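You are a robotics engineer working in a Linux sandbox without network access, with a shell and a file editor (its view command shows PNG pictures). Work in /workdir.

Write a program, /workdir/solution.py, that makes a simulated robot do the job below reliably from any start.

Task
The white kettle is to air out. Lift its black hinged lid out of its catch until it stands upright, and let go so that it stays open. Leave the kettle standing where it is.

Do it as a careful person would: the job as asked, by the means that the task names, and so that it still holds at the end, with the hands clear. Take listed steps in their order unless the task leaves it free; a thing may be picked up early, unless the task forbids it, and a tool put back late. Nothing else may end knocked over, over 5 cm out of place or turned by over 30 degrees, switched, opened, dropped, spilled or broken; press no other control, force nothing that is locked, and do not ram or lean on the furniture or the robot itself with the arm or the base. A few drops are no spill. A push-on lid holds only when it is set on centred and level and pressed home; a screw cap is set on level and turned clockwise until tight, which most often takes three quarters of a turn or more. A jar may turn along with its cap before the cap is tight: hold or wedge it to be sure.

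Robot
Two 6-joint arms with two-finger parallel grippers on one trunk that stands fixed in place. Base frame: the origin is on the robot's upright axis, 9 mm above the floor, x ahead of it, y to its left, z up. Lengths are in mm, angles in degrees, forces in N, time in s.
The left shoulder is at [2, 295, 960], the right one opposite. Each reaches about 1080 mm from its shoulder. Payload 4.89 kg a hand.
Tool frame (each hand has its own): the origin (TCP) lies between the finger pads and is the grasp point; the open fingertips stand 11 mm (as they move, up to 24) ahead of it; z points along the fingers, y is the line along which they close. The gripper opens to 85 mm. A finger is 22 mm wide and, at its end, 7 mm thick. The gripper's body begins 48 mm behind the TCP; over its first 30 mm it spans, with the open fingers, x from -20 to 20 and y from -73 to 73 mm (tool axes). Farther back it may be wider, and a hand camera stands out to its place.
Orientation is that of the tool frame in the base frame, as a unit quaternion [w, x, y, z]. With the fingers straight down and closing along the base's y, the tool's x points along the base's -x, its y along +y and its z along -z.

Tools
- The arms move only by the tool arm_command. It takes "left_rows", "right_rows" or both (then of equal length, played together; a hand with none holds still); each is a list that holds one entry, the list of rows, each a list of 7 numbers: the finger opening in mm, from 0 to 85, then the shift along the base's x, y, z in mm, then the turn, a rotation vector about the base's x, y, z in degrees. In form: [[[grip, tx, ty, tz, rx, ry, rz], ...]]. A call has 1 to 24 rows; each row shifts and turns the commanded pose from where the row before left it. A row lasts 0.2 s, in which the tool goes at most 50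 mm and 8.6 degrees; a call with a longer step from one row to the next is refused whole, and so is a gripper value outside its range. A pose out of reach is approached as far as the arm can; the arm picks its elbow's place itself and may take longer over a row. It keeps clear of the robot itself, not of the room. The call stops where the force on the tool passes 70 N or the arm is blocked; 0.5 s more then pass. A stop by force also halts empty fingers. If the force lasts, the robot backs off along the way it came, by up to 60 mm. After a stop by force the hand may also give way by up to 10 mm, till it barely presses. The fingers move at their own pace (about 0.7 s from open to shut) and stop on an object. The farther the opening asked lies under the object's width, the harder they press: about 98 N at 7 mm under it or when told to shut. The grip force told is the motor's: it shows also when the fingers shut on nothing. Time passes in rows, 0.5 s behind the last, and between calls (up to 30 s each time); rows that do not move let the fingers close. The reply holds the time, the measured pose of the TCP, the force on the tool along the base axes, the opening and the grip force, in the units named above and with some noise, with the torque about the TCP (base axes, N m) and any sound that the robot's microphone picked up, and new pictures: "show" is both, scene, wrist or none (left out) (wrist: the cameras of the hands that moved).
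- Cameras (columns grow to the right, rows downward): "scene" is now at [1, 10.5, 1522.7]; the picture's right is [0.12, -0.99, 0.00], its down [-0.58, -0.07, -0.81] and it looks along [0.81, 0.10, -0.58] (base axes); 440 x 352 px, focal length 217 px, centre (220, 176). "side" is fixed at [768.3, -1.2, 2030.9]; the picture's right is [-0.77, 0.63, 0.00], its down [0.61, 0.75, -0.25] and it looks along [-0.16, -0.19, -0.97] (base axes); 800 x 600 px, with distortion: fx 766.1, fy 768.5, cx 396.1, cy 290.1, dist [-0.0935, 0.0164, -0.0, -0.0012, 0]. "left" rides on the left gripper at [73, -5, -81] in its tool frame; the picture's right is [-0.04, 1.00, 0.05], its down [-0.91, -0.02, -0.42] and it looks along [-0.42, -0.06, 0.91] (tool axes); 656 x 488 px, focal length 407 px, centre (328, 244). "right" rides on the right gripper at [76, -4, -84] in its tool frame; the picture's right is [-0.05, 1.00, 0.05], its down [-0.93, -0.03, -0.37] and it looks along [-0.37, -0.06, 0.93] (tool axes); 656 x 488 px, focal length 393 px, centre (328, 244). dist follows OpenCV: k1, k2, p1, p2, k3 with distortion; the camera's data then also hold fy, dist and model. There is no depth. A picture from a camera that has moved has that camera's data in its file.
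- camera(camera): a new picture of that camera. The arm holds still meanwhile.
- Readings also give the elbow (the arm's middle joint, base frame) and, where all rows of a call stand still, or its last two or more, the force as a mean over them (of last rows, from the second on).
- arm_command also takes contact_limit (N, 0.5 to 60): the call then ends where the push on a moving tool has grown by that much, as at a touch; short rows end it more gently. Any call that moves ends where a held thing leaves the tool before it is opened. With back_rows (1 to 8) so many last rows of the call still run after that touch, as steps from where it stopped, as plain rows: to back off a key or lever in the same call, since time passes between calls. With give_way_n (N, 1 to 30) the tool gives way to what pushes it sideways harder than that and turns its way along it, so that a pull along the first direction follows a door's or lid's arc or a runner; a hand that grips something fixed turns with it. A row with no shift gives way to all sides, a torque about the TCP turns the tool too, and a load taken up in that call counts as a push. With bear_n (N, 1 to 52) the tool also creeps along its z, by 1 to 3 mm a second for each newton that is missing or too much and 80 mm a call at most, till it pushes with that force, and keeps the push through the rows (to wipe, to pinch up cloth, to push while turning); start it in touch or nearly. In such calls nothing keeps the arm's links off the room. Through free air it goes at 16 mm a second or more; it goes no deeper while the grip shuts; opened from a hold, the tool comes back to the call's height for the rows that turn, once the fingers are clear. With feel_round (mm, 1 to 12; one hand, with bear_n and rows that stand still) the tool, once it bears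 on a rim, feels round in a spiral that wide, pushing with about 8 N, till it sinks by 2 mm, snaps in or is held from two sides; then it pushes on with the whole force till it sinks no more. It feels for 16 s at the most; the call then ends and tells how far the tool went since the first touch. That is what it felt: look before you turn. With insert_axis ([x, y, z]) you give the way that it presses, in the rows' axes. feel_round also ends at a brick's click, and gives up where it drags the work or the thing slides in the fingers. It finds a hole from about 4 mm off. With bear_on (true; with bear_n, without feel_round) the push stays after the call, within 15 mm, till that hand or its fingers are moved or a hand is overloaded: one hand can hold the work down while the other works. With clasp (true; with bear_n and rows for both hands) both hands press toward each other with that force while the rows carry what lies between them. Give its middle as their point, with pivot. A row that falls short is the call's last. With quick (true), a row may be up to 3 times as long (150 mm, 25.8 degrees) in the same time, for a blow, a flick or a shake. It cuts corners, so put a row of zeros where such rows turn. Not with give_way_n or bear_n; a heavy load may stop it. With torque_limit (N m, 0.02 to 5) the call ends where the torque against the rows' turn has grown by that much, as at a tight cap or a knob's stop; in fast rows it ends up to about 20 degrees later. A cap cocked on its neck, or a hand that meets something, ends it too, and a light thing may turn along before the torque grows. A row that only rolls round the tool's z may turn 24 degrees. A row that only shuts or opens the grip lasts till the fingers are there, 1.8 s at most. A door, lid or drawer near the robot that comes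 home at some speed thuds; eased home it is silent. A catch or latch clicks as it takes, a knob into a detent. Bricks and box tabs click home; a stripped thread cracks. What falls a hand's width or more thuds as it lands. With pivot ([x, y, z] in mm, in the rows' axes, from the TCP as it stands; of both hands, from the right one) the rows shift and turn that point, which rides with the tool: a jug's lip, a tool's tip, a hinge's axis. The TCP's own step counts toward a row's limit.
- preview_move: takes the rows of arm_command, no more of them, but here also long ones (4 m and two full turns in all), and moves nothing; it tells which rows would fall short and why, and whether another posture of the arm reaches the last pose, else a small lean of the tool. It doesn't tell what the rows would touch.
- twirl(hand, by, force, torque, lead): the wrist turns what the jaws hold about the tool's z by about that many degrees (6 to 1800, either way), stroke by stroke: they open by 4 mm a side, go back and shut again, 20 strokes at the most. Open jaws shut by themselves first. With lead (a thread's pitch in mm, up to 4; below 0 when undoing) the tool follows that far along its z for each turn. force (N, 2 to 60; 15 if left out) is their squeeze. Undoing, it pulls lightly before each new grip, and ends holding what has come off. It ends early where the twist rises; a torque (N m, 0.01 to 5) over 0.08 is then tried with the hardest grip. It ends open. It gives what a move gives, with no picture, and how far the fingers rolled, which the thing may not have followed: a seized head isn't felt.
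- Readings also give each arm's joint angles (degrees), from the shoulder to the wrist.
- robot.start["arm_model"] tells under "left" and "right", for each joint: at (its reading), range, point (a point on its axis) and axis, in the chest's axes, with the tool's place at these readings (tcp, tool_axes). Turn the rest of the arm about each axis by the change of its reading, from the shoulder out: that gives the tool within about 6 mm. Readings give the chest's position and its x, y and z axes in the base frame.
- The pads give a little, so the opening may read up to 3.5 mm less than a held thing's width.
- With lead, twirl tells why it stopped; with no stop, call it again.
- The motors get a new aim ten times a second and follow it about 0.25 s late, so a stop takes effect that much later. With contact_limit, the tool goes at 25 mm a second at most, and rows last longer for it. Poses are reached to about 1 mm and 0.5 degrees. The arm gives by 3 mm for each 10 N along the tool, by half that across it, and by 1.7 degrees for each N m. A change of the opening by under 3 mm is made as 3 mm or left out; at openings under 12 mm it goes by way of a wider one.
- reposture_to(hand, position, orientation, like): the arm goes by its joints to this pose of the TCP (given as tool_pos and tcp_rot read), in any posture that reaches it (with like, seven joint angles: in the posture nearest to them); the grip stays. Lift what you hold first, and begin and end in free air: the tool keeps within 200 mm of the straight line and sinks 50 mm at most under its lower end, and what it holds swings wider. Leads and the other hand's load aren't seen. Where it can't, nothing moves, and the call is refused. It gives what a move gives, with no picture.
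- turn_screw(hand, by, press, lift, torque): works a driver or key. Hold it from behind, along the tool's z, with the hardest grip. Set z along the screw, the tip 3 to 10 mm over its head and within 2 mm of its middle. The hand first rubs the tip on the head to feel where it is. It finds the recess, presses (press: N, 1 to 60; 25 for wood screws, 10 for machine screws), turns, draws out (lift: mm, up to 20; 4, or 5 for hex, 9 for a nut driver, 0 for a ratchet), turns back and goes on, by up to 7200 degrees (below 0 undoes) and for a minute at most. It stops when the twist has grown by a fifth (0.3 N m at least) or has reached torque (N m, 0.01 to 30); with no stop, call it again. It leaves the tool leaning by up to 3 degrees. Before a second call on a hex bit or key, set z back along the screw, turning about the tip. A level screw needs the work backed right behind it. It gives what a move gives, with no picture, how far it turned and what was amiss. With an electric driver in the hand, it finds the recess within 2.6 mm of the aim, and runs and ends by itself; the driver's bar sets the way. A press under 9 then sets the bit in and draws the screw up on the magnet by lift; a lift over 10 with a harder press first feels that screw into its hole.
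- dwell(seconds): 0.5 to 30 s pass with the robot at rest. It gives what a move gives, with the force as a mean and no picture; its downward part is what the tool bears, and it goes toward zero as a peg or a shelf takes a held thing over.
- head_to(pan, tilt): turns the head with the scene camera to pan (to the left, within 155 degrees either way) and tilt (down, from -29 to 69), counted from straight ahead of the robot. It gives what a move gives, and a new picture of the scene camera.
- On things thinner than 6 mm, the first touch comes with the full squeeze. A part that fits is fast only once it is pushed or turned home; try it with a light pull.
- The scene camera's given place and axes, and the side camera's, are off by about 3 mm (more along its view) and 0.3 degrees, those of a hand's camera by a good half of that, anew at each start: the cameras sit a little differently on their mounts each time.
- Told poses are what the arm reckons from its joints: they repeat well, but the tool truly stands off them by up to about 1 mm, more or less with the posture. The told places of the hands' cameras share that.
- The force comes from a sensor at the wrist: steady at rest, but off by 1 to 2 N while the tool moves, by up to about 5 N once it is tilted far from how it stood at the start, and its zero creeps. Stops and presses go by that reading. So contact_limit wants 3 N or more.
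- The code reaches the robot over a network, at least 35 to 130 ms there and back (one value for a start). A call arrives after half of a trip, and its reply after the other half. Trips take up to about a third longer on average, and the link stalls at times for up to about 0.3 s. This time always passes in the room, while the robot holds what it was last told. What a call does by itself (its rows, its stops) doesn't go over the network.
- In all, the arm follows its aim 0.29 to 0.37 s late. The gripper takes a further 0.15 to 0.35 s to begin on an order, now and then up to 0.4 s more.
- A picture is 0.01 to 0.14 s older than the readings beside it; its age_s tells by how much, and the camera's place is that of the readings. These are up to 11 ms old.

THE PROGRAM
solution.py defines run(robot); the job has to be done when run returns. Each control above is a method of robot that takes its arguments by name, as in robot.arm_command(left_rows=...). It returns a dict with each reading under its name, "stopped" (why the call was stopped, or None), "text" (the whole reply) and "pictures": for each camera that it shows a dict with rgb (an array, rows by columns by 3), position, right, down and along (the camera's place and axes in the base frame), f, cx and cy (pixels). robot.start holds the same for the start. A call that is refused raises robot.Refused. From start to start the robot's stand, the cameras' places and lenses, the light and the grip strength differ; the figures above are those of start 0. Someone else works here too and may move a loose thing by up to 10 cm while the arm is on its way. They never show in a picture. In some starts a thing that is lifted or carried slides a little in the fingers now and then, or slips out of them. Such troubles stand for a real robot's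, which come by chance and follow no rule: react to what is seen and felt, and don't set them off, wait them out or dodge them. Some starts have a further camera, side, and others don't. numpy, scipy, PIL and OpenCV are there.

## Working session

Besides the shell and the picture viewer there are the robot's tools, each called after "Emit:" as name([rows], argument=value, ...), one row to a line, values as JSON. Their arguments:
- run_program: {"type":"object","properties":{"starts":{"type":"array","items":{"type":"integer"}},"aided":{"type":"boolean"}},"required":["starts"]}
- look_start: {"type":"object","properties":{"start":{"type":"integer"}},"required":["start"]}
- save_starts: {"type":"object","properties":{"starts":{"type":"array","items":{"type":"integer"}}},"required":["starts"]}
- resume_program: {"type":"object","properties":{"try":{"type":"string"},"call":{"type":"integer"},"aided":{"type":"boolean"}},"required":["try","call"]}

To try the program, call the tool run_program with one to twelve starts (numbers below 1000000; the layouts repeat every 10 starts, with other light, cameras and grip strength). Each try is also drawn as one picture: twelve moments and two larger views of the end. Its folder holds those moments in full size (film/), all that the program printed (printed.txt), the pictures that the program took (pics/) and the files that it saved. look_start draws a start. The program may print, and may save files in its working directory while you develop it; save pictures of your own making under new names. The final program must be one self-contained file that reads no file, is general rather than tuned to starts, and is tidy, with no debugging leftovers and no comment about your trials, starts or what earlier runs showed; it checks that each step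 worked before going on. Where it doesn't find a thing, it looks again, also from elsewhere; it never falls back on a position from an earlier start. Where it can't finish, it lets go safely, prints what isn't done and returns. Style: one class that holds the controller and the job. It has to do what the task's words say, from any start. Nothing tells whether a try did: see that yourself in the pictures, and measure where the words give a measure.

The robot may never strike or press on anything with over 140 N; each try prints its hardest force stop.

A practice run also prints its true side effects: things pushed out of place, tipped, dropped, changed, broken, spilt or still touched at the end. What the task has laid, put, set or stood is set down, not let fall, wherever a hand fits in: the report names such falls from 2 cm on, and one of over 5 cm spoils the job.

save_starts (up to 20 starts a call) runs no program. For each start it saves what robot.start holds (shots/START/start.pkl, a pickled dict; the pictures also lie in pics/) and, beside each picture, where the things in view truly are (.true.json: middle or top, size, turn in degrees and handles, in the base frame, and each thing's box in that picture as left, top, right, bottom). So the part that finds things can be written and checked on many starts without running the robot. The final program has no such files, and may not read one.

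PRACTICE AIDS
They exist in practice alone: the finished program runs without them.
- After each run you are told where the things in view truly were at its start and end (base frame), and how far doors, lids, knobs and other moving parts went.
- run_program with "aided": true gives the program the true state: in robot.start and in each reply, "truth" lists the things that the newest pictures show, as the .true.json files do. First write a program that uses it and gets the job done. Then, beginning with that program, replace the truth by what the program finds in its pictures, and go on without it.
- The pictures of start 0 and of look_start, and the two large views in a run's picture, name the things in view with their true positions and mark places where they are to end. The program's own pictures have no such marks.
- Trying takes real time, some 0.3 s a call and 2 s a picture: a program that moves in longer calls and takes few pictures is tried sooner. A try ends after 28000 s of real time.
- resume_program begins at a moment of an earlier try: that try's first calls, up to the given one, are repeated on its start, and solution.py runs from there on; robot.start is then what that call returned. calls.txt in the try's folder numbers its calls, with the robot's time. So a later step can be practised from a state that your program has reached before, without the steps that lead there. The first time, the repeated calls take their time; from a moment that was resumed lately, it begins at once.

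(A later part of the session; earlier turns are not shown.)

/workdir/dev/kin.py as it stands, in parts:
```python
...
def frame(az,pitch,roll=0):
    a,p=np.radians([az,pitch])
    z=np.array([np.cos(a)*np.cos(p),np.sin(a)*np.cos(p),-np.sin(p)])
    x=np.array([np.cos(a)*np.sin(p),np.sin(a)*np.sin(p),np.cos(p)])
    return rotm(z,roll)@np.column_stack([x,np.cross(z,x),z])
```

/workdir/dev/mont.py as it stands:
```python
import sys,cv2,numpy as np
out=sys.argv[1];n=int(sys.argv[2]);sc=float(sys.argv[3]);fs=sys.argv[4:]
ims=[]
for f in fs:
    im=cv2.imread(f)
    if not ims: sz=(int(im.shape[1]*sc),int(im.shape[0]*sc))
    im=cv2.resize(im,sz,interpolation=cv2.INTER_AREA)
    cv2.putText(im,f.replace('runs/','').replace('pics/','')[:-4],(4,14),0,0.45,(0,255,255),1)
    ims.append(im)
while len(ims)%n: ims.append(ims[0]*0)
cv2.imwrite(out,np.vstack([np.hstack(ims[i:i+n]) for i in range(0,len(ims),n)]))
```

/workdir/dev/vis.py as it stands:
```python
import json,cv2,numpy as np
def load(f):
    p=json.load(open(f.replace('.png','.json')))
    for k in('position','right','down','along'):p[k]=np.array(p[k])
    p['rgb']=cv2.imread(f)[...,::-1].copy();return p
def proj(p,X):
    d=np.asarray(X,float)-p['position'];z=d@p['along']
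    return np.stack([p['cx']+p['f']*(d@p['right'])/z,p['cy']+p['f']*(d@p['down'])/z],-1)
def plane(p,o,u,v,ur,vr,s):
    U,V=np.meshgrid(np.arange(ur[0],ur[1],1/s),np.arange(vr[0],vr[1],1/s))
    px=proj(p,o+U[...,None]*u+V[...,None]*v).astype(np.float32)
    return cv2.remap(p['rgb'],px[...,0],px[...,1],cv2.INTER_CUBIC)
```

```bash
cd /workdir && cat > dev/p1_head.py <<'EOF'
"""Air out the kettle: one hand holds it down by its spout, the other swings the lid up by its knob.

The kettle's frame has its origin in the middle of the shut lid, level with the hinge. Its x runs
along the hinge, its y toward the spout and its z up. Lengths are in mm, angles in degrees.
"""
import itertools
from collections import namedtuple

import cv2
import numpy as np
from scipy.ndimage import map_coordinates
from scipy.spatial.distance import cdist
from scipy.spatial.transform import Rotation

HANDS = ("right", "left")
SIDE = {"right": -1, "left": 1}
UP = np.array([0.0, 0.0, 1.0])

# The kettle's shape, in its own frame.
LID_RADIUS = 58.5
LID_FRONT = 43.5
LID_TRAVEL = 82.0
HINGE = np.array([0.0, -58.0, 0.0])
KNOB = np.array([0.0, 16.5, 23.0])
KNOB_WIDTH = 23.5
SPOUT = np.array([0.0, 65.0, -3.0])
HANDLE = np.array([(0, -64, -19), (0, -76, -19), (0, -88, -20), (0, -98, -24), (0, -106, -32),
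                   (0, -111, -44), (0, -113, -60), (0, -113, -80), (0, -112, -100)], float)

# The hand, in its tool frame.
FINGERTIP = 24.0
FINGER_HALF_WIDTH = 11.0
FINGER_BACK = 11.0
KNOB_INSET = 8.0
OPEN_WIDE, OPEN_AT_KNOB, SHUT_ON_KNOB, SHUT = 85.0, 42.0, 15.0, 0.0

HOLD_FORCE, HOLD_FORCE_MAX, PULL_MAX = 22.0, 55.0, 55.0
ATTEMPTS = 5

Kettle = namedtuple("Kettle", "x y z yaw scale")
Pose = namedtuple("Pose", "pos rot")
Grasp = namedtuple("Grasp", "hand pose")


def unit(v):
    return v / np.linalg.norm(v, axis=-1, keepdims=True)


def turn(axis, degrees):
    """Rotation matrix about a unit axis; several angles give a stack of them."""
    return Rotation.from_rotvec(np.multiply.outer(degrees, axis), degrees=True).as_matrix()


def aim(azimuth, pitch, roll=0.0):
    """Axes whose z heads for the azimuth, pitched down; x is uppermost at a roll of 0."""
    return Rotation.from_euler("ZYZ", [azimuth, 90 + pitch, 180 + roll], degrees=True).as_matrix()


def place(kettle, points):
    """Points of the kettle's frame in the base frame."""
    return kettle.scale * np.asarray(points) @ turn(UP, kettle.yaw).T + kettle[:3]


def hinge_of(kettle):
    """A point on the hinge, and the axis about which the lid opens."""
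    return place(kettle, HINGE), turn(UP, kettle.yaw)[:, 0]


def swung(kettle, pose, degrees):
    """The pose (or stack of poses) carried along by the lid as it opens."""
    point, axis = hinge_of(kettle)
    rot = turn(axis, degrees)
    return Pose(point + (pose.pos - point) @ rot.T, rot @ pose.rot)


def backed(pose, back, up):
    """The pose drawn back along the fingers and raised."""
    return Pose(pose.pos - back * pose.rot[..., 2] + up * UP, pose.rot)


EOF
cat > dev/p2_ctrl.py <<'EOF'
class KettleOpener:
    """Finds the kettle, plans both hands, opens the lid and checks that it stands."""

    def __init__(self, robot):
        self.robot = robot
        self.state = robot.start
        self.opening = {hand: OPEN_WIDE for hand in HANDS}
        self.arms = {hand: self.read_arm(hand) for hand in HANDS}
        self.ways_out = {}

    # ---- Kinematics ----

    def read_arm(self, hand):
        """The arm's joints in the base frame and its camera in the tool frame."""
        model = self.state["arm_model"][hand]
        chest, axes = np.array(self.state["chest position"]), np.array(self.state["chest axes"])
        used = np.linalg.norm(model["axis"], axis=1) > 0.5
        tool, picture = self.pose(hand), self.state["pictures"][hand]
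        lens = np.column_stack([-picture["down"], picture["right"], picture["along"]])
        return {
            "used": used,
            "at": np.array(model["at"])[used],
            "range": np.array(model["range"])[used],
            "points": chest + np.array(model["point"])[used] @ axes,
            "axes": unit(np.array(model["axis"])[used] @ axes),
            "tool": Pose(chest + model["tcp"] @ axes, (model["tool_axes"] @ axes).T),
            "camera": Pose((picture["position"] - tool.pos) @ tool.rot, tool.rot.T @ lens),
        }

    def forward(self, hand, joints):
        """Tool poses, joint points and joint axes for rows of joint angles."""
        arm = self.arms[hand]
        rot, shift = np.tile(np.eye(3), (len(joints), 1, 1)), np.zeros((len(joints), 3))
        points, axes = [], []
        for point, axis, angles in zip(arm["points"], arm["axes"], (joints - arm["at"]).T):
            points.append(rot @ point + shift)
            axes.append(rot @ axis)
            rot = rot @ turn(axis, angles)
            shift = points[-1] - rot @ point
        tool = Pose(rot @ arm["tool"].pos + shift, rot @ arm["tool"].rot)
        return tool, np.stack(points, 1), np.stack(axes, 1)

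    def inverse(self, hand, goals, seed=None):
        """Joint angles for a stack of poses, and by how many degrees they are within reach."""
        arm = self.arms[hand]
        joints = np.tile(arm["at"], (len(goals.pos), 1)) if seed is None else seed.copy()
        low, high = arm["range"].T.copy()
        low[2], low[4], high[4] = 12, 18, 162  # short of a straight elbow or wrist
        for _ in range(30):
            tool, points, axes = self.forward(hand, joints)
            x, y, z = np.moveaxis(tool.rot, 2, 0)
            roll = np.arctan2(np.sum(y * goals.rot[..., 0], 1), np.sum(x * goals.rot[..., 0], 1))
            error = np.hstack([(goals.pos - tool.pos) / 300,
                               np.cross(z, goals.rot[..., 2]) + roll[:, None] * z])
            slopes = np.concatenate([np.cross(axes, tool.pos[:, None] - points) / 300, axes], 2)
            normal = slopes @ slopes.transpose(0, 2, 1) + 2e-3 * np.eye(6)
            step = np.degrees(np.linalg.solve(normal, slopes @ error[..., None])[..., 0])
            joints += step / np.maximum(1, np.abs(step[:, :5]).max(1, keepdims=True) / 20)
            joints[:, :5] = np.clip(joints, low, high)[:, :5]
        if seed is None:
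            joints[:, 5] = (joints[:, 5] + 180) % 360 - 180
        spare = (np.minimum(joints - low, high - joints) * [1, 1, 1, 1, 1, 2]).min(1)
        reached = np.linalg.norm(error, axis=1) < 3e-3
        return np.clip(joints, low, high), np.where(reached, spare, -1.0)

    # ---- Readings and moves ----

    def pose(self, hand):
        w, x, y, z = self.state[hand + "_tcp_rot"]
        return Pose(np.array(self.state[hand + "_tool_pos"]),
                    Rotation.from_quat([x, y, z, w]).as_matrix())

    def force(self, hand):
        return np.array(self.state.get(hand + "_mean force", self.state[hand + "_force"]))

    def send(self, hand, steps, **options):
        """Plays steps (shift and turn). Tells whether they ran to their end."""
        rows = [[self.opening[hand], *map(float, step)] for step in steps]
        for first in range(0, len(rows), 24):
            self.state = self.robot.arm_command(
                **{hand + "_rows": [rows[first:first + 24]]}, **options)
            if self.state["stopped"]:
                return False
        return True

    def follow(self, hand, poses, pace=35.0, rest=0, **options):
        """Makes the motion that leads through the poses, at so many mm a row."""
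        steps = []
        for start, end in zip(poses, poses[1:]):
            shift = end.pos - start.pos
            spin = Rotation.from_matrix(end.rot @ start.rot.T).as_rotvec(degrees=True)
            count = int(max(np.linalg.norm(shift) / pace, np.linalg.norm(spin) / 8.0)) + 1
            steps += [np.r_[shift, spin] / count] * count
        return self.send(hand, steps + [np.zeros(6)] * rest, **options)

    def shift(self, hand, by, **options):
        here = self.pose(hand)
        return self.follow(hand, [here, Pose(here.pos + by, here.rot)], **options)

    def grip(self, hand, opening):
        self.opening[hand] = opening
        self.send(hand, [np.zeros(6)])

    def travel(self, hand, goal):
        """Goes through free air, evenly in every joint, so that the arm keeps its posture."""
        end, _ = self.inverse(hand, Pose(goal.pos[None], goal.rot[None]))
        start = np.array(self.state[hand + "_joint angles"])[self.arms[hand]["used"]]
        count = int(np.abs(end[0] - start).max() / 12) + 2
        path, _, _ = self.forward(hand, np.linspace(start, end[0], count)[1:])
        poses = [self.pose(hand)] + [Pose(*pair) for pair in zip(*path)]
        self.require(self.follow(hand, poses), f"the {hand} arm was stopped on its way")

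    @staticmethod
    def require(condition, trouble):
        if not condition:
            raise RuntimeError(trouble)

    def point_camera(self, hand, target, azimuth, pitch, distance):
        """Puts the hand's camera, upright as far as the wrist allows, where it sees the target."""
        camera = self.arms[hand]["camera"]
        lenses = np.array([aim(azimuth, pitch - lower, -SIDE[hand] * roll)
                           for lower in (0, 6, 12, 18) for roll in range(0, 91, 15)])
        rot = lenses @ camera.rot.T
        pos = target - distance * lenses[..., 2] - rot @ camera.pos
        joints, spare = self.inverse(hand, Pose(pos, rot))
        best = np.argmax(np.minimum(spare, 15) * (joints[:, 5] < 0))
        self.require(spare[best] > 0, f"the {hand} camera can't be brought to bear")
        self.travel(hand, Pose(pos[best], rot[best]))

    def pictures(self, *cameras):
        return [self.robot.camera(camera=name)["pictures"][name] for name in cameras]

EOF
cat > dev/p4_plan.py <<'EOF'
    # ---- Planning ----

    @staticmethod
    def hand_balls(opening):
        """Balls (x, y, z, radius) that fill the hand and its camera, in the tool frame."""
        joint = opening / 2 + 7.5
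        outer = [(joint, -21), (joint + 9, -24), *np.linspace((joint + 17, -27), (58, -70), 5)]
        quarter = [(5, opening / 2 + 6, z, 7) for z in (-10, 0, 10, 18)]
        quarter += [(8, y, z, 7.5) for y, z in outer]
        quarter += [(13, y, z, 7) for y, z in np.linspace((joint, -21), (13, -70), 6)]
        fingers = [np.multiply(quarter, (x, y, 1, 1)) for x in (1, -1) for y in (1, -1)]
        body = [(0, 0, z, 40) for z in range(-105, -290, -25)] + [(80, -5, -94, 34)]
        return np.vstack(fingers + [body])

    @staticmethod
    def kettle_balls(kettle):
        """Balls that fill the kettle's body, rim and handle, in the base frame."""
        rim = turn(UP, np.arange(0, 360, 15)) @ [52, 0, -12]
        centres = np.vstack([[(0, 0, -70), (0, 0, -105), (0, 0, -140)], rim, HANDLE])
        radii = [66, 70, 75] + [9] * len(rim) + [13] * len(HANDLE)
        return np.column_stack([place(kettle, centres), radii])

    @staticmethod
    def carried(balls, pos, rot):
        return np.column_stack([balls[:, :3] @ rot.T + pos, balls[:, 3]])

    @staticmethod
    def gap(some, others):
        return (cdist(some[:, :3], others[:, :3]) - some[:, 3:] - others[:, 3]).min()

    def knob_grasps(self, hand, kettle):
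        """(pose, margin, cost) of the grasps with which the hand can follow the whole swing."""
        choices = list(itertools.product(range(-60, 61, 5), (12, 20, 30, 40), (0, 180)))
        rot = np.array([aim(*choice) for choice in choices])
        inset = [KNOB_INSET - FINGER_HALF_WIDTH, 0, FINGERTIP - KNOB_INSET]
        pos = place(kettle, KNOB) - [aim(*choice[:2]) @ inset for choice in choices]
        joints, margins = None, np.inf
        for angle in np.linspace(0, LID_TRAVEL + 4, 4):
            end = swung(kettle, Pose(pos, rot), angle)
            joints, spare = self.inverse(hand, end, joints)
            margins = np.minimum(margins, spare)
        balls, body = self.hand_balls(OPEN_AT_KNOB), self.kettle_balls(kettle)
        grasps = []
        for i in np.flatnonzero(margins > 0):
            _, pitch, roll = choices[i]
            room = self.gap(self.carried(balls, end.pos[i], end.rot[i]), body)
            skew = abs(rot[i, :, 1] @ hinge_of(kettle)[1])
            cost = 2 * skew + abs(pitch - 33) / 12 + roll / 60
            grasps.append((Pose(pos[i], rot[i]), min(margins[i], room - 8), cost))
        return grasps

    def spout_holds(self, hand, kettle):
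        """(pose, margin) of the poses that lay the back of the shut fingers on the spout."""
        spout_way = turn(UP, kettle.yaw)[:, 1]
        rot = np.array([aim(azimuth, 10, -90 * SIDE[hand]) for azimuth in range(-80, 81, 5)])
        pos = place(kettle, SPOUT) + FINGER_BACK * UP - FINGERTIP * rot[..., 2]
        _, spare = self.inverse(hand, backed(Pose(pos, rot), 0, 20))
        from_outside = rot[..., 2] @ spout_way < 0.1
        return [(Pose(pos[i], rot[i]), spare[i]) for i in np.flatnonzero(from_outside & (spare > 0))]

    def plan(self, kettle):
        """The grasp on the knob and the hold on the spout that leave the most room."""
        open_hand, shut_hand = self.hand_balls(OPEN_AT_KNOB), self.hand_balls(SHUT)
        plans = []
        for lifter, holder in itertools.permutations(HANDS):
            holds = self.spout_holds(holder, kettle)
            for grasp, margin, cost in self.knob_grasps(lifter, kettle):
                balls = self.carried(open_hand, *grasp)
                for hold, spare in holds:
                    if SIDE[lifter] * (hold.rot[1, 2] - grasp.rot[1, 2]) < 0:
                        continue  # the arms would cross
                    room = self.gap(balls, self.carried(shut_hand, *hold))
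                    if room > 5 and margin > 0:
                        worth = min(room, 14) + min(margin, 20) / 3 + min(spare, 15) / 3 - cost
                        plans.append((worth, Grasp(lifter, grasp), Grasp(holder, hold)))
        self.require(plans, "the hands can't reach the knob and the spout together")
        return max(plans, key=lambda plan: plan[0])[1:]

EOF
cat > dev/p5_aided.py <<'EOF'
    def truth(self,cam):
        r=self.robot.camera(camera=cam);T=[t for t in r['truth'] if t['name']=='kettle lid'][0]
        self.log.append((self.tag,cam,r['pictures'][cam],T))
        ax=unit(np.array(T['axis']));u=np.cross(UP,ax);c=np.array(T['pivot'])+58*u
        self.now=T['now']
        return Kettle(*c,np.degrees(np.arctan2(ax[1],ax[0])),1.)
    def moment(self,hand,kettle):
        p,ax=hinge_of(kettle)
        return -ax@(np.cross(self.pose(hand).pos-p,self.force(hand))/1000+self.state[hand+'_wrist_torque'])
    def views(self,k,tag):
        self.point_camera('left',place(k,[0,0,0]),-50,42,400)
        self.opening['right']=85
        self.point_camera('right',place(k,[0,0,0]),15,60,320)
        self.tag=tag;self.truth('left');return self.truth('right')
    def run(self):
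        import pickle
        np.set_printoptions(precision=1,suppress=True,linewidth=200)
        self.log=[]
        try:self.job()
        finally:pickle.dump(self.log,open('log.pkl','wb'))
    def job(self):
        for h in HANDS:self.point_camera(h,np.array([900,0,1080.]),-SIDE[h]*30,33,620)
        self.tag='survey'
        for c in('scene','left','right'):k=self.truth(c)
        k0=k=self.views(k,'near')
        (h,g),(o,hp)=self.plan(k)
        d=lambda R:(round(np.degrees(np.arctan2(R[1,2],R[0,2]))-k.yaw),round(-np.degrees(np.arcsin(R[2,2]))),R[2,0]>0)
        print(h,*d(g.rot),o,*d(hp.rot))
        self.opening[o]=SHUT
        self.travel(o,backed(hp,50,60))
        self.follow(o,[self.pose(o),backed(hp,0,15)],pace=15,rest=3);f1=self.force(o)
        self.shift(o,-25*UP,pace=2,contact_limit=5);print('touch',self.pose(o).pos-hp.pos,end=' ')
        for i in range(6):
            f=(self.force(o)-f1)[2]
            if f>HOLD_FORCE-3:break
            self.shift(o,-UP*min(6,(HOLD_FORCE-f)/2.5),pace=2,rest=2)
        print(i,self.pose(o).pos-hp.pos,self.force(o)-f1)
        self.tag='held';k=self.truth(h)
        self.opening[h]=OPEN_AT_KNOB
        self.travel(h,backed(g,110,70))
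        self.follow(h,[self.pose(h),backed(g,10,28)],pace=20,rest=3);f0=self.force(h);m0=self.moment(h,k)
        ok=self.follow(h,[self.pose(h),g],pace=4,contact_limit=6)
        print('at knob',ok,self.pose(h).pos-g.pos,self.force(h)-f0,end=' ')
        self.tag='knob';self.truth(h)
        self.grip(h,SHUT_ON_KNOB);print(self.state[h+'_grip_width'],self.state[h+'_gripper_force'],self.force(h)-f0,self.force(o)-f1)
        t0=0;L=[]
        for th in[*np.arange(1.5,15.1,1.5),20,45,74,*np.arange(75.5,95,1.5)]:
            ok=self.follow(h,[swung(k,g,t) for t in np.linspace(t0,th,2+int(th-t0)//4)],rest=2);t0=th
            m=self.moment(h,k)-m0
            L.append('%g:%.1f/%.0f/%.0f'%(th,m,np.linalg.norm(self.force(h)-f0),np.linalg.norm(self.pose(h).pos-swung(k,g,th).pos)))
            if not ok:L.append(self.state['stopped']);break
            if th==74:mb=m
            if th>74 and m>mb+.6:break
        self.tag='top';k2=self.truth(h);print(*L,'now',self.now,np.array(k2)-k0)
        self.follow(h,[swung(k,g,th),swung(k,g,th-1.5)])
        self.grip(h,OPEN_AT_KNOB)
        p=self.pose(h);n=turn(hinge_of(k)[1],th)@UP
        self.follow(h,[p,Pose(p.pos+15*n-15*p.rot[:,2],p.rot),backed(Pose(p.pos+15*n,p.rot),120,40)],pace=15)
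        p=self.pose(o);self.follow(o,[p,backed(p,0,30),backed(p,60,70)],pace=10)
        k=self.views(k,'open');print('end',self.now,np.array(k)-k0)
def run(robot):
    KettleOpener(robot).run()
EOF
cat dev/p1_head.py dev/p2_ctrl.py dev/p4_plan.py dev/p5_aided.py > solution.py
cat > dev/t5.py <<'EOF'
import sys,pickle,json,time;sys.path[:0]=['.','dev']
from solution import *
import kin
assert np.allclose(aim(20,30,40),kin.frame(20,30,40))
class R: pass
for s in range(10):
    r=R();r.start=pickle.load(open(f'shots/{s}/start.pkl','rb'));o=KettleOpener(r)
    T=json.load(open(f'shots/{s}/pics/000_scene.true.json'))['things'][0];ax=T['axis']
    k=Kettle(*T['centre'],np.degrees(np.arctan2(ax[1],ax[0])),1.)
    t=time.time();(h,g),(o2,hp)=o.plan(k)
    d=lambda R:(round(np.degrees(np.arctan2(R[1,2],R[0,2]))-k.yaw),round(-np.degrees(np.arcsin(R[2,2]))),bool(R[2,0]>0))
    print(s,round(k.yaw),h,d(g.rot),d(hp.rot),round(o.gap(o.carried(o.hand_balls(42),*g),o.carried(o.hand_balls(0),*hp)),1),round(time.time()-t,1),end=' ')
    o.travel=lambda h,p:print(o.inverse(h,Pose(p.pos[None],p.rot[None]))[0].round()[0].astype(int),end=' ')
    if s==0:
        for h in HANDS:o.point_camera(h,np.array([900,0,1080.]),-SIDE[h]*30,33,620)
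    o.point_camera('left',place(k,[0,0,0]),-50,42,400);o.point_camera('right',place(k,[0,0,0]),15,60,320);print()
EOF
python3 dev/t5.py
```

```text
0 -45 right (50, 40, True) (-20, 10, False) 14.1 0.2 [   0  -28  124  171   74 -162] [   1  -26  124  178   71 -155] [   9   13   92  174   61 -164] [  17   16   77  140  105 -153] 
1 7 right (-17, 40, True) (-62, 10, False) 12.7 0.2 [   0    9   95  165   58 -162] [  22   24   69  146  100 -162] 
2 -5 right (-15, 40, True) (-60, 10, False) 12.1 0.2 [  10    7  100  174   60 -167] [  19   10   85  147  107 -153] 
3 -36 right (26, 40, True) (-24, 10, False) 8.7 0.2 [   6   17   87  172   69 -154] [  20   26   68  150  104 -159] 
4 -19 right (19, 30, True) (-31, 10, False) 7.6 0.2 [  -9    7   96  167   57 -165] [  30   33   56  143  110 -158] 
5 -29 right (24, 40, True) (-26, 10, False) 8.5 0.2 [  -3    8   99  176   60 -155] [  28   28   64  148  111 -154] 
6 36 right (-11, 20, False) (-91, 10, False) 13.2 0.2 [   0    9   91  161   59 -154] [  22   26   63  142   97 -164] 
7 -39 right (54, 40, True) (-11, 10, False) 13.6 0.2 [ -11    0  102  165   56 -155] [  34   31   57  140  114 -153] 
8 26 right (-31, 40, True) (-81, 10, False) 13.9 0.2 [  -3   12   96  177   58 -165] [  25   27   66  151  104 -158] 
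9 -6 right (1, 30, True) (-44, 10, False) 9.2 0.2 [  -9    6   98  163   52 -161] [  28   30   59  141  101 -167] 
```

```bash
cd /workdir && sed -i 's/-SIDE\[h\]\*30,33,620/-SIDE[h]*35,40,520/' dev/p5_aided.py dev/t5.py && cat dev/p1_head.py dev/p2_ctrl.py dev/p4_plan.py dev/p5_aided.py > solution.py && python3 dev/t5.py | head -1
```

```text
0 -45 right (50, 40, True) (-20, 10, False) 14.1 0.2 [   3  -10  110  167   73 -167] [   3   -9  110  173   69 -159] [   9   13   92  174   61 -164] [  17   16   77  140  105 -153] 
```

Emit:
run_program(starts=[0,3,6,8], aided=true)

```text
start 0: the program ran to its end; ended at 88 s after 51 calls; force stops 0; side effects: none; picture: runs/006_start0/film.png
truly, at the start (base frame, mm): kettle lid middle [893.0, -104.0, 1105.0], turned to -0.0 degrees (shut 0.0, open 82.0)
truly, at the end (base frame, mm): kettle lid middle [856.0, -138.0, 1161.0], turned to 76.1 degrees (shut 0.0, open 82.0); kettle middle [867.0, -126.0, 1004.0], turned -135.0 degrees; kettle switch middle [782.0, -74.0, 928.0], turned to 0.0 degrees (shut 0.0, open 14.0); mug middle [1144.0, -98.0, 1454.0], turned -83.0 degrees; sponge middle [923.0, -325.0, 923.0]; mug middle [1141.0, -265.0, 1454.0], turned -89.0 degrees
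truly, parts that move: kettle lid turns from 0 (shut) to 82 (open) degrees: -0 at the start, -0 to 82 on the way, 76.1 at the end; kettle switch turns from 0 (shut) to 14 (open) degrees: -0 at the start, -0 to -0 on the way, 0 at the end; dishwasher program dial turns from 0 (shut) to 240 (open) degrees: 0 at the start, 0 to 0 on the way, 0 at the end
right 50 40 True left -20 10 False
touch [ 0.8  0.1 -0.6] 2 [ 0.5  0.3 -0.8] [ 7.2 -2.  19.4]
at knob True [0.3 0.1 0. ] [-0.   0.3  0.4] 23.2 94.1 [-2.5 -0.7 -0. ] [ 5.9 -1.4 19.4]
1.5:0.7/4/2 3:0.1/8/1 4.5:0.2/8/1 6:0.2/8/1 7.5:0.0/8/1 9:0.1/8/1 10.5:0.1/8/1 12:0.1/8/0 13.5:0.0/8/1 15:0.0/8/1 20:0.0/9/1 45:0.0/9/1 74:-0.0/6/1 75.5:-0.1/6/1 77:-0.1/6/1 78.5:-0.1/6/1 80:-0.1/7/1 81.5:0.0/6/1 83:0.3/21/2 84.5:0.7/26/2 now 82.0 [-2.6 -1.4  1.   0.8  0. ]
end 76.1 [-5.4 -3.6  0.  -0.8  0. ]

start 3: the program ran to its end; ended at 85 s after 50 calls; force stops 0; side effects: none; picture: runs/006_start3/film.png
truly, at the start (base frame, mm): kettle lid middle [942.0, -44.0, 1106.0], turned to -0.0 degrees (shut 0.0, open 82.0)
truly, at the end (base frame, mm): kettle lid middle [912.0, -84.0, 1164.0], turned to 81.8 degrees (shut 0.0, open 82.0); kettle middle [925.0, -66.0, 1005.0], turned -126.0 degrees; kettle switch middle [832.0, -29.0, 930.0], turned to 0.0 degrees (shut 0.0, open 14.0); mug middle [1143.0, -188.0, 1456.0], turned -149.0 degrees; mug middle [1184.0, -27.0, 1456.0], turned -60.0 degrees; hand towel middle [1158.0, 122.0, 1523.0], its own corners [[1049.0, 170.0, 1352.0], [1273.0, 91.0, 1345.0], [1266.0, 93.0, 1373.0], [1043.0, 166.0, 1388.0]], 8% lying open
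truly, parts that move: kettle lid turns from 0 (shut) to 82 (open) degrees: -0 at the start, -0 to 82 on the way, 81.8 at the end; kettle switch turns from 0 (shut) to 14 (open) degrees: -0 at the start, -0 to -0 on the way, 0 at the end; dishwasher program dial turns from 0 (shut) to 240 (open) degrees: 0 at the start, 0 to 0 on the way, 0 at the end
right 26 40 True left -24 10 False
touch [-0.3  1.  -0.1] 2 [-0.7  1.2 -0.2] [ 4.  -0.3 19.1]
at knob True [-0.1 -0.2 -0.8] [-0.3 -0.   0.4] 23.5 63.2 [1.4 0.6 1.1] [ 3.9 -0.6 19.2]
1.5:0.6/6/2 3:-0.0/2/1 4.5:-0.1/3/1 6:-0.0/2/1 7.5:0.1/4/1 9:0.0/4/1 10.5:0.1/2/1 12:0.1/3/1 13.5:0.1/3/1 15:0.1/3/1 20:0.2/5/1 45:0.4/5/1 74:0.4/7/1 75.5:0.5/7/1 77:0.4/7/0 78.5:0.4/7/0 80:0.4/7/0 81.5:0.4/7/0 83:1.3/10/2 now 82.0 [-1.  0.  0.  0.  0.]
end 81.8 [-1.4  0.3  0.   0.5  0. ]

start 6: the program ran to its end; ended at 100 s after 53 calls; force stops 0; side effects: none; picture: runs/006_start6/film.png
truly, at the start (base frame, mm): kettle lid middle [923.0, 11.0, 1121.0], turned to -0.0 degrees (shut 0.0, open 82.0)
truly, at the end (base frame, mm): kettle lid middle [953.0, -29.0, 1179.0], turned to 82.0 degrees (shut 0.0, open 82.0); kettle middle [939.0, -12.0, 1021.0], turned -53.0 degrees; kettle switch middle [876.0, -89.0, 945.0], turned to 0.0 degrees (shut 0.0, open 14.0); mug middle [1166.0, -41.0, 1471.0], turned -78.0 degrees
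truly, parts that move: kettle lid turns from 0 (shut) to 82 (open) degrees: -0 at the start, -0 to 82 on the way, 82 at the end; kettle switch turns from 0 (shut) to 14 (open) degrees: -0 at the start, -0 to -0 on the way, 0 at the end; dishwasher program dial turns from 0 (shut) to 240 (open) degrees: 0 at the start, 0 to 0 on the way, 0 at the end
right -11 20 False left -91 10 False
touch [-0.1  0.4 -1.3] 2 [-0.4  0.5 -1.4] [ 4.5  2.1 21.2]
at knob True [-0.6 -0.5  0.8] [-0.3 -0.1  0. ] 23.7 49.4 [ 1.1 -1.6  0.4] [ 3.8  2.2 21.6]
1.5:0.2/3/1 3:0.1/3/1 4.5:0.1/3/1 6:0.1/4/1 7.5:0.2/4/1 9:0.1/4/1 10.5:0.1/4/1 12:0.2/4/1 13.5:0.2/4/1 15:0.1/4/1 20:0.0/4/1 45:0.2/3/1 74:0.2/3/0 75.5:0.2/3/0 77:0.2/2/1 78.5:0.1/2/1 80:0.2/4/0 81.5:0.3/3/1 83:0.2/3/0 84.5:0.9/5/2 now 82.0 [-0.7 -0.5  0.   0.8  0. ]
end 82.0 [-0.7 -0.5  0.   0.8  0. ]

start 8: the program ran to its end; ended at 87 s after 51 calls; force stops 0; side effects: none; picture: runs/006_start8/film.png
truly, at the start (base frame, mm): kettle lid middle [912.0, 18.0, 1112.0], turned to -0.0 degrees (shut 0.0, open 82.0)
truly, at the end (base frame, mm): kettle lid middle [934.0, -28.0, 1169.0], turned to 81.9 degrees (shut 0.0, open 82.0); kettle middle [924.0, -8.0, 1011.0], turned -63.0 degrees; kettle switch middle [848.0, -73.0, 935.0], turned to 0.0 degrees (shut 0.0, open 14.0); mug middle [1163.0, 74.0, 1461.0], turned -55.0 degrees
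truly, parts that move: kettle lid turns from 0 (shut) to 82 (open) degrees: -0 at the start, -0 to 82 on the way, 81.9 at the end; kettle switch turns from 0 (shut) to 14 (open) degrees: -0 at the start, -0 to -0 on the way, 0 at the end; dishwasher program dial turns from 0 (shut) to 240 (open) degrees: 0 at the start, 0 to 0 on the way, 0 at the end
right -31 40 True left -81 10 False
touch [-0.2  0.3 -0.3] 2 [-0.6  0.3 -0.5] [ 5.9 -1.  21.7]
at knob True [-0.6  0.4 -0.8] [0.  0.6 0. ] 23.0 85.9 [-1.4 -0.1  0.1] [ 4.7 -0.7 21.8]
1.5:0.9/4/3 3:1.4/7/5 4.5:1.6/9/7 6:0.1/7/2 7.5:0.2/7/2 9:0.2/8/2 10.5:0.1/7/2 12:0.2/8/2 13.5:0.2/6/3 15:0.1/6/2 20:0.1/6/2 45:0.0/4/1 74:0.1/4/2 75.5:0.1/4/1 77:0.1/5/2 78.5:0.2/6/1 80:0.2/5/2 81.5:0.2/7/1 83:0.4/7/2 84.5:1.4/8/4 now 82.0 [-0.7 -0.3  0.   0.8  0. ]
end 81.9 [-0.7 -0.3  0.   0.8  0. ]
```

```bash
cd /workdir && ls runs/006_start0 runs/006_start0/pics/*.png | xargs -n1 basename | tr '\n' ' '; python3 dev/mont.py dev/m.png 4 0.7 $(ls runs/006_start0/pics/*.png | grep -v -E '000_|scene') $(ls runs/006_start6/pics/*.png | grep -v -E '000_|scene' | tail -3)
```

```text
000_left.png 000_right.png 000_scene.png 000_side.png 007_scene.png 008_left.png 009_right.png 012_left.png 013_right.png 021_right.png 027_right.png 054_right.png 064_left.png 065_right.png 006_start0: calls.txt film film.png log.pkl pics printed.txt solution.py 
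```

View /workdir/dev/m.png

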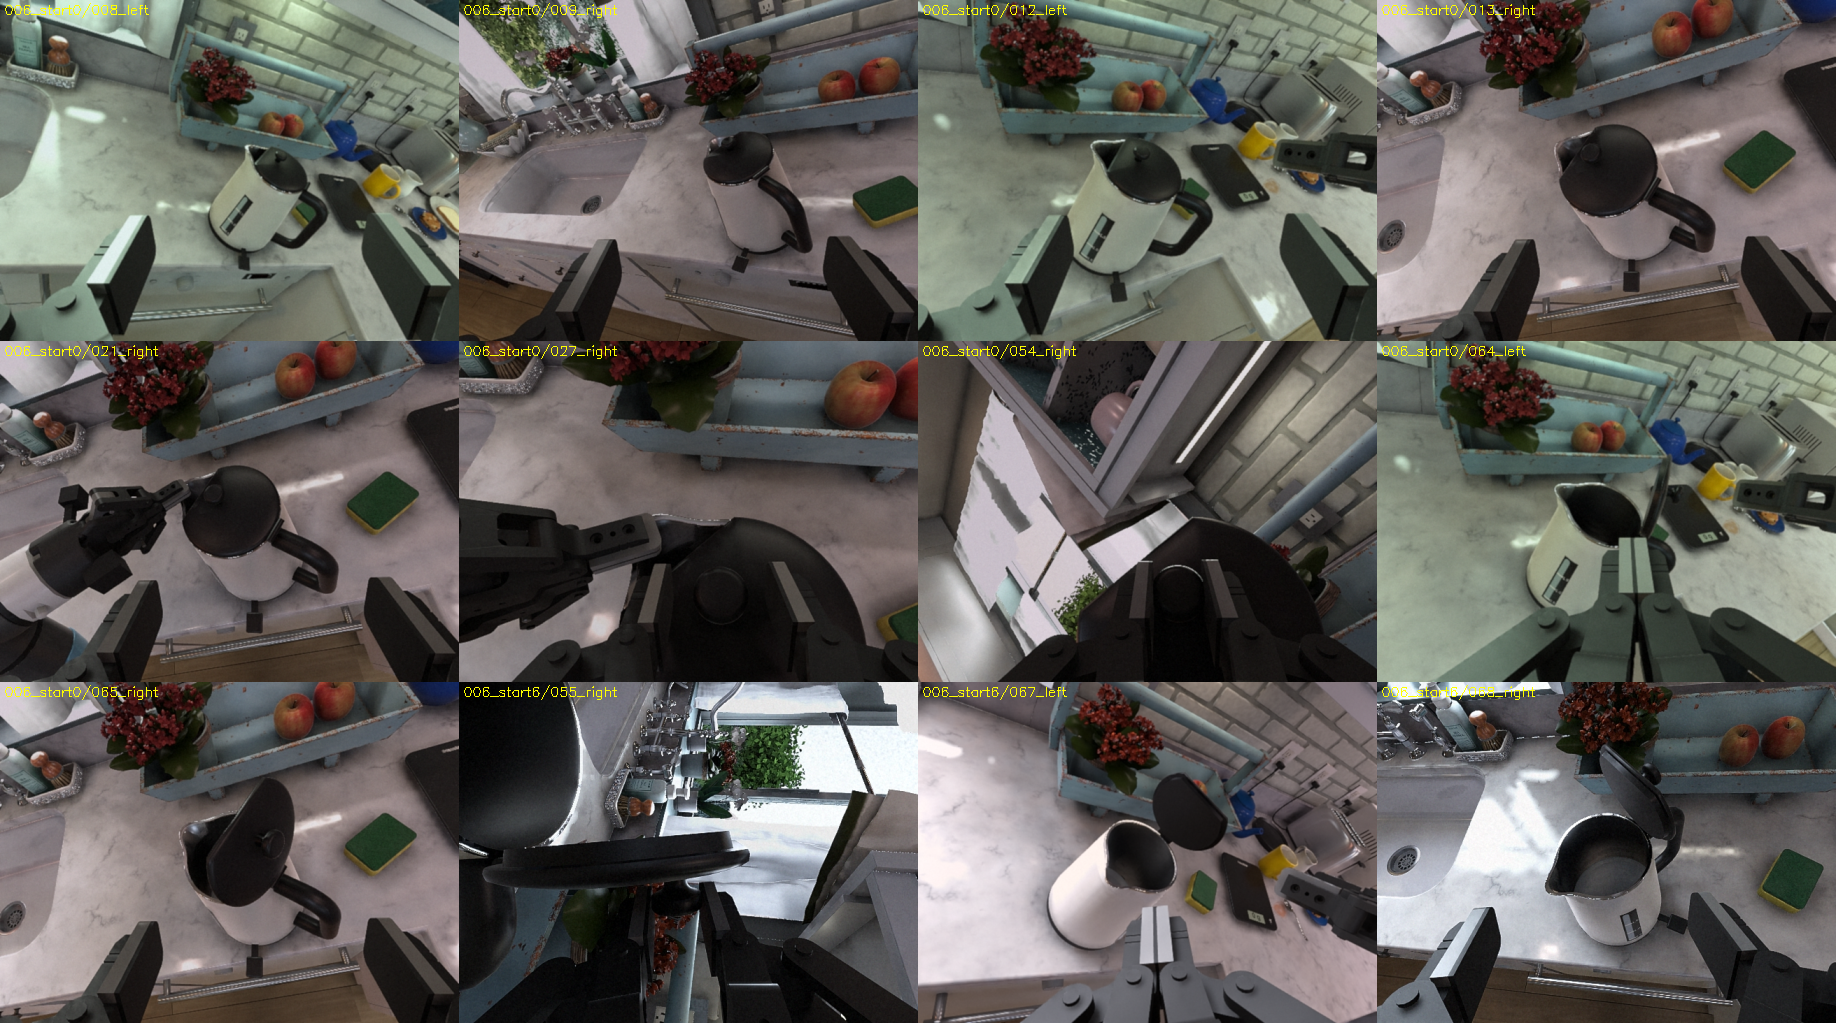

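```bash
cd /workdir && cat > dev/t2.py <<'EOF'
import sys;sys.path[:0]=['dev','.']
from vis import *
from solution import HANDLE
z=np.array([0,0,1.])
def grid(im,ur,vr,s):
    im=(255*(im/255.)**.7).astype(np.uint8)
    for x in range(ur[0],ur[1],10):
        for y in range(vr[0],vr[1],10):
            cv2.circle(im,(int((x-ur[0])*s),int((y-vr[0])*s)),2 if x%50==0 and y%50==0 else 1,(255,0,0) if x%50==0 and y%50==0 else (0,255,0),-1)
    for _,x,y in HANDLE:cv2.circle(im,(int((-x-ur[0])*s),int((-y-vr[0])*s)),3,(255,255,0),-1)
    return im
ims=[]
for f,c,u in[('runs/006_start0/pics/012_left.png',[893,-103.5,1105],[.7,.71,0]),('runs/002_start2/pics/020_left.png',[845,-112,1109],[.09,.996,0])]:
    ims.append(grid(plane(load(f),np.array(c),-np.array(u),-z,(-100,150),(-60,260),2.8),(-100,150),(-60,260),2.8))
cv2.imwrite('dev/m.png',np.hstack(ims)[...,::-1])
EOF
python3 dev/t2.py
```

```text
(no output)
```

View /workdir/dev/m.png

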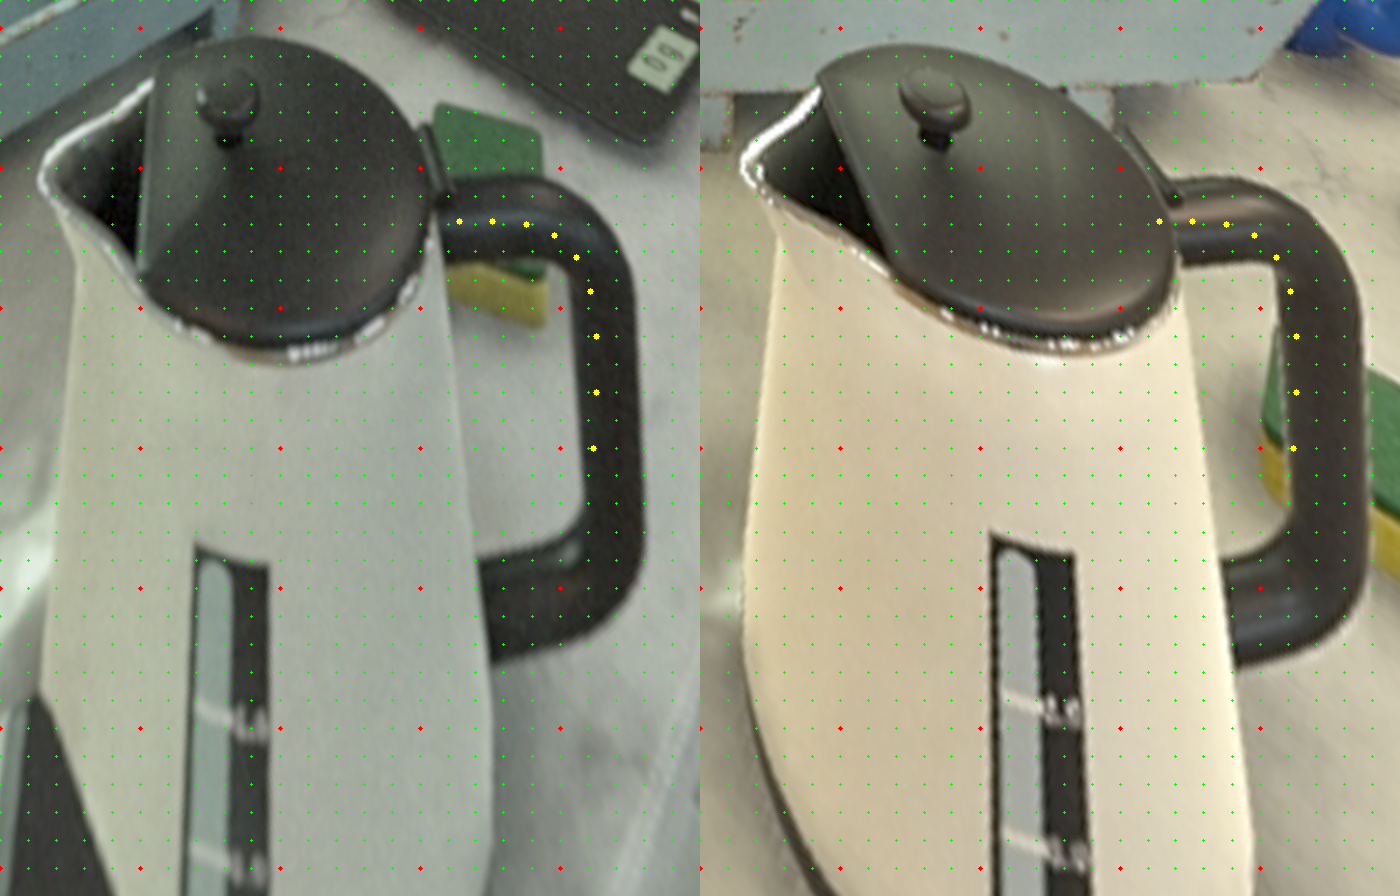

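```bash
cd /workdir && python3 - <<'EOF'
import re
p='dev/p1_head.py';s=open(p).read()
s=re.sub(r'HANDLE = np.array\(.*?float\)','''HANDLE = np.array([(0, -68, -20), (0, -78, -19), (0, -88, -19), (0, -98, -21), (0, -107, -25),
                   (0, -116, -37), (0, -119, -55), (0, -120, -75), (0, -121, -95),
                   (0, -121, -115)], float)''',s,flags=re.S);open(p,'w').write(s)
p='dev/p4_plan.py';s=open(p).read()
s=s.replace('''        centres = np.vstack([[(0, 0, -70), (0, 0, -105), (0, 0, -140)], rim, HANDLE])
        radii = [66, 70, 75] + [9] * len(rim) + [13] * len(HANDLE)
''','''        handle = np.vstack([HANDLE, (0, -124, -18)])
        centres = np.vstack([[(0, 0, -70), (0, 0, -105), (0, 0, -140)], rim, handle])
        radii = [66, 70, 75] + [9] * len(rim) + [17] * len(handle)
''').replace('min(margin, 20) / 3','min(margin, 20) / 2.5');open(p,'w').write(s)
p='dev/p5_aided.py';s=open(p).read()
s=s.replace("        self.point_camera('left',place(k","        self.opening['left']=85\n        self.point_camera('left',place(k").replace("*np.arange(1.5,15.1,1.5),20,45,74,*np.arange(75.5,95,1.5)","2,4,6,8,12,45,74,*np.arange(80,95,1.5)")
s=s.replace("        p=self.pose(h);n=","        self.tag='released';self.truth(h);print('released',self.now,end=' ')\n        p=self.pose(h);n=")
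open(p,'w').write(s)
p='dev/t5.py';s=open(p).read()
s=s[:s.index("    o.travel=")]+"    print(o.gap(o.carried(o.hand_balls(42),*swung(k,g,86)),o.kettle_balls(k)).round())\n"
open(p,'w').write(s)
EOF
cat dev/p1_head.py dev/p2_ctrl.py dev/p4_plan.py dev/p5_aided.py > solution.py && python3 dev/t5.py
```

```text
0 -45 right (10, 30, True) (-25, 10, False) 6.2 0.2 29.0
1 7 right (-17, 40, True) (-62, 10, False) 12.7 0.2 44.0
2 -5 right (-15, 40, True) (-60, 10, False) 12.1 0.2 44.0
3 -36 right (16, 30, True) (-24, 10, False) 6.5 0.2 23.0
4 -19 right (14, 20, True) (-31, 10, False) 7.0 0.2 27.0
5 -29 right (14, 30, True) (-26, 10, False) 6.5 0.2 24.0
6 36 right (-11, 20, False) (-91, 10, False) 13.2 0.2 44.0
7 -39 right (29, 30, True) (-11, 10, False) 8.2 0.2 9.0
8 26 right (-31, 40, True) (-81, 10, False) 13.9 0.2 45.0
9 -6 right (1, 30, True) (-44, 10, False) 9.2 0.2 36.0
```

```bash
cd /workdir && python3 - <<'EOF'
p='dev/p1_head.py';s=open(p).read()
s=s.replace("[0.0, 65.0, -3.0]","[0.0, 74.0, -3.0]").replace("85.0, 42.0, 15.0","85.0, 40.0, 15.0");open(p,'w').write(s)
p='dev/p4_plan.py';s=open(p).read()
s=s.replace("- FINGERTIP * rot[..., 2]","- (FINGERTIP - 7) * rot[..., 2]").replace("room - 8","room - 5");open(p,'w').write(s)
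EOF
sed -i 's/balls(42)/balls(40)/g' dev/t5.py
cat dev/p1_head.py dev/p2_ctrl.py dev/p4_plan.py dev/p5_aided.py > solution.py && python3 dev/t5.py
```

```text
0 -45 right (15, 30, True) (-20, 10, False) 14.2 0.2 25.0
1 7 right (-12, 30, True) (-62, 10, False) 14.8 0.2 45.0
2 -5 right (-5, 30, True) (-60, 10, False) 14.8 0.2 42.0
3 -36 right (16, 30, True) (-24, 10, False) 14.4 0.2 23.0
4 -19 right (14, 20, True) (-21, 10, False) 13.8 0.2 28.0
5 -29 right (14, 30, True) (-26, 10, False) 14.1 0.2 25.0
6 36 right (-11, 20, False) (-91, 10, False) 16.4 0.2 45.0
7 -39 right (29, 20, True) (-11, 10, False) 17.2 0.2 12.0
8 26 right (-26, 30, True) (-81, 10, False) 13.1 0.2 46.0
9 -6 right (1, 30, True) (-44, 10, False) 13.4 0.2 37.0
```

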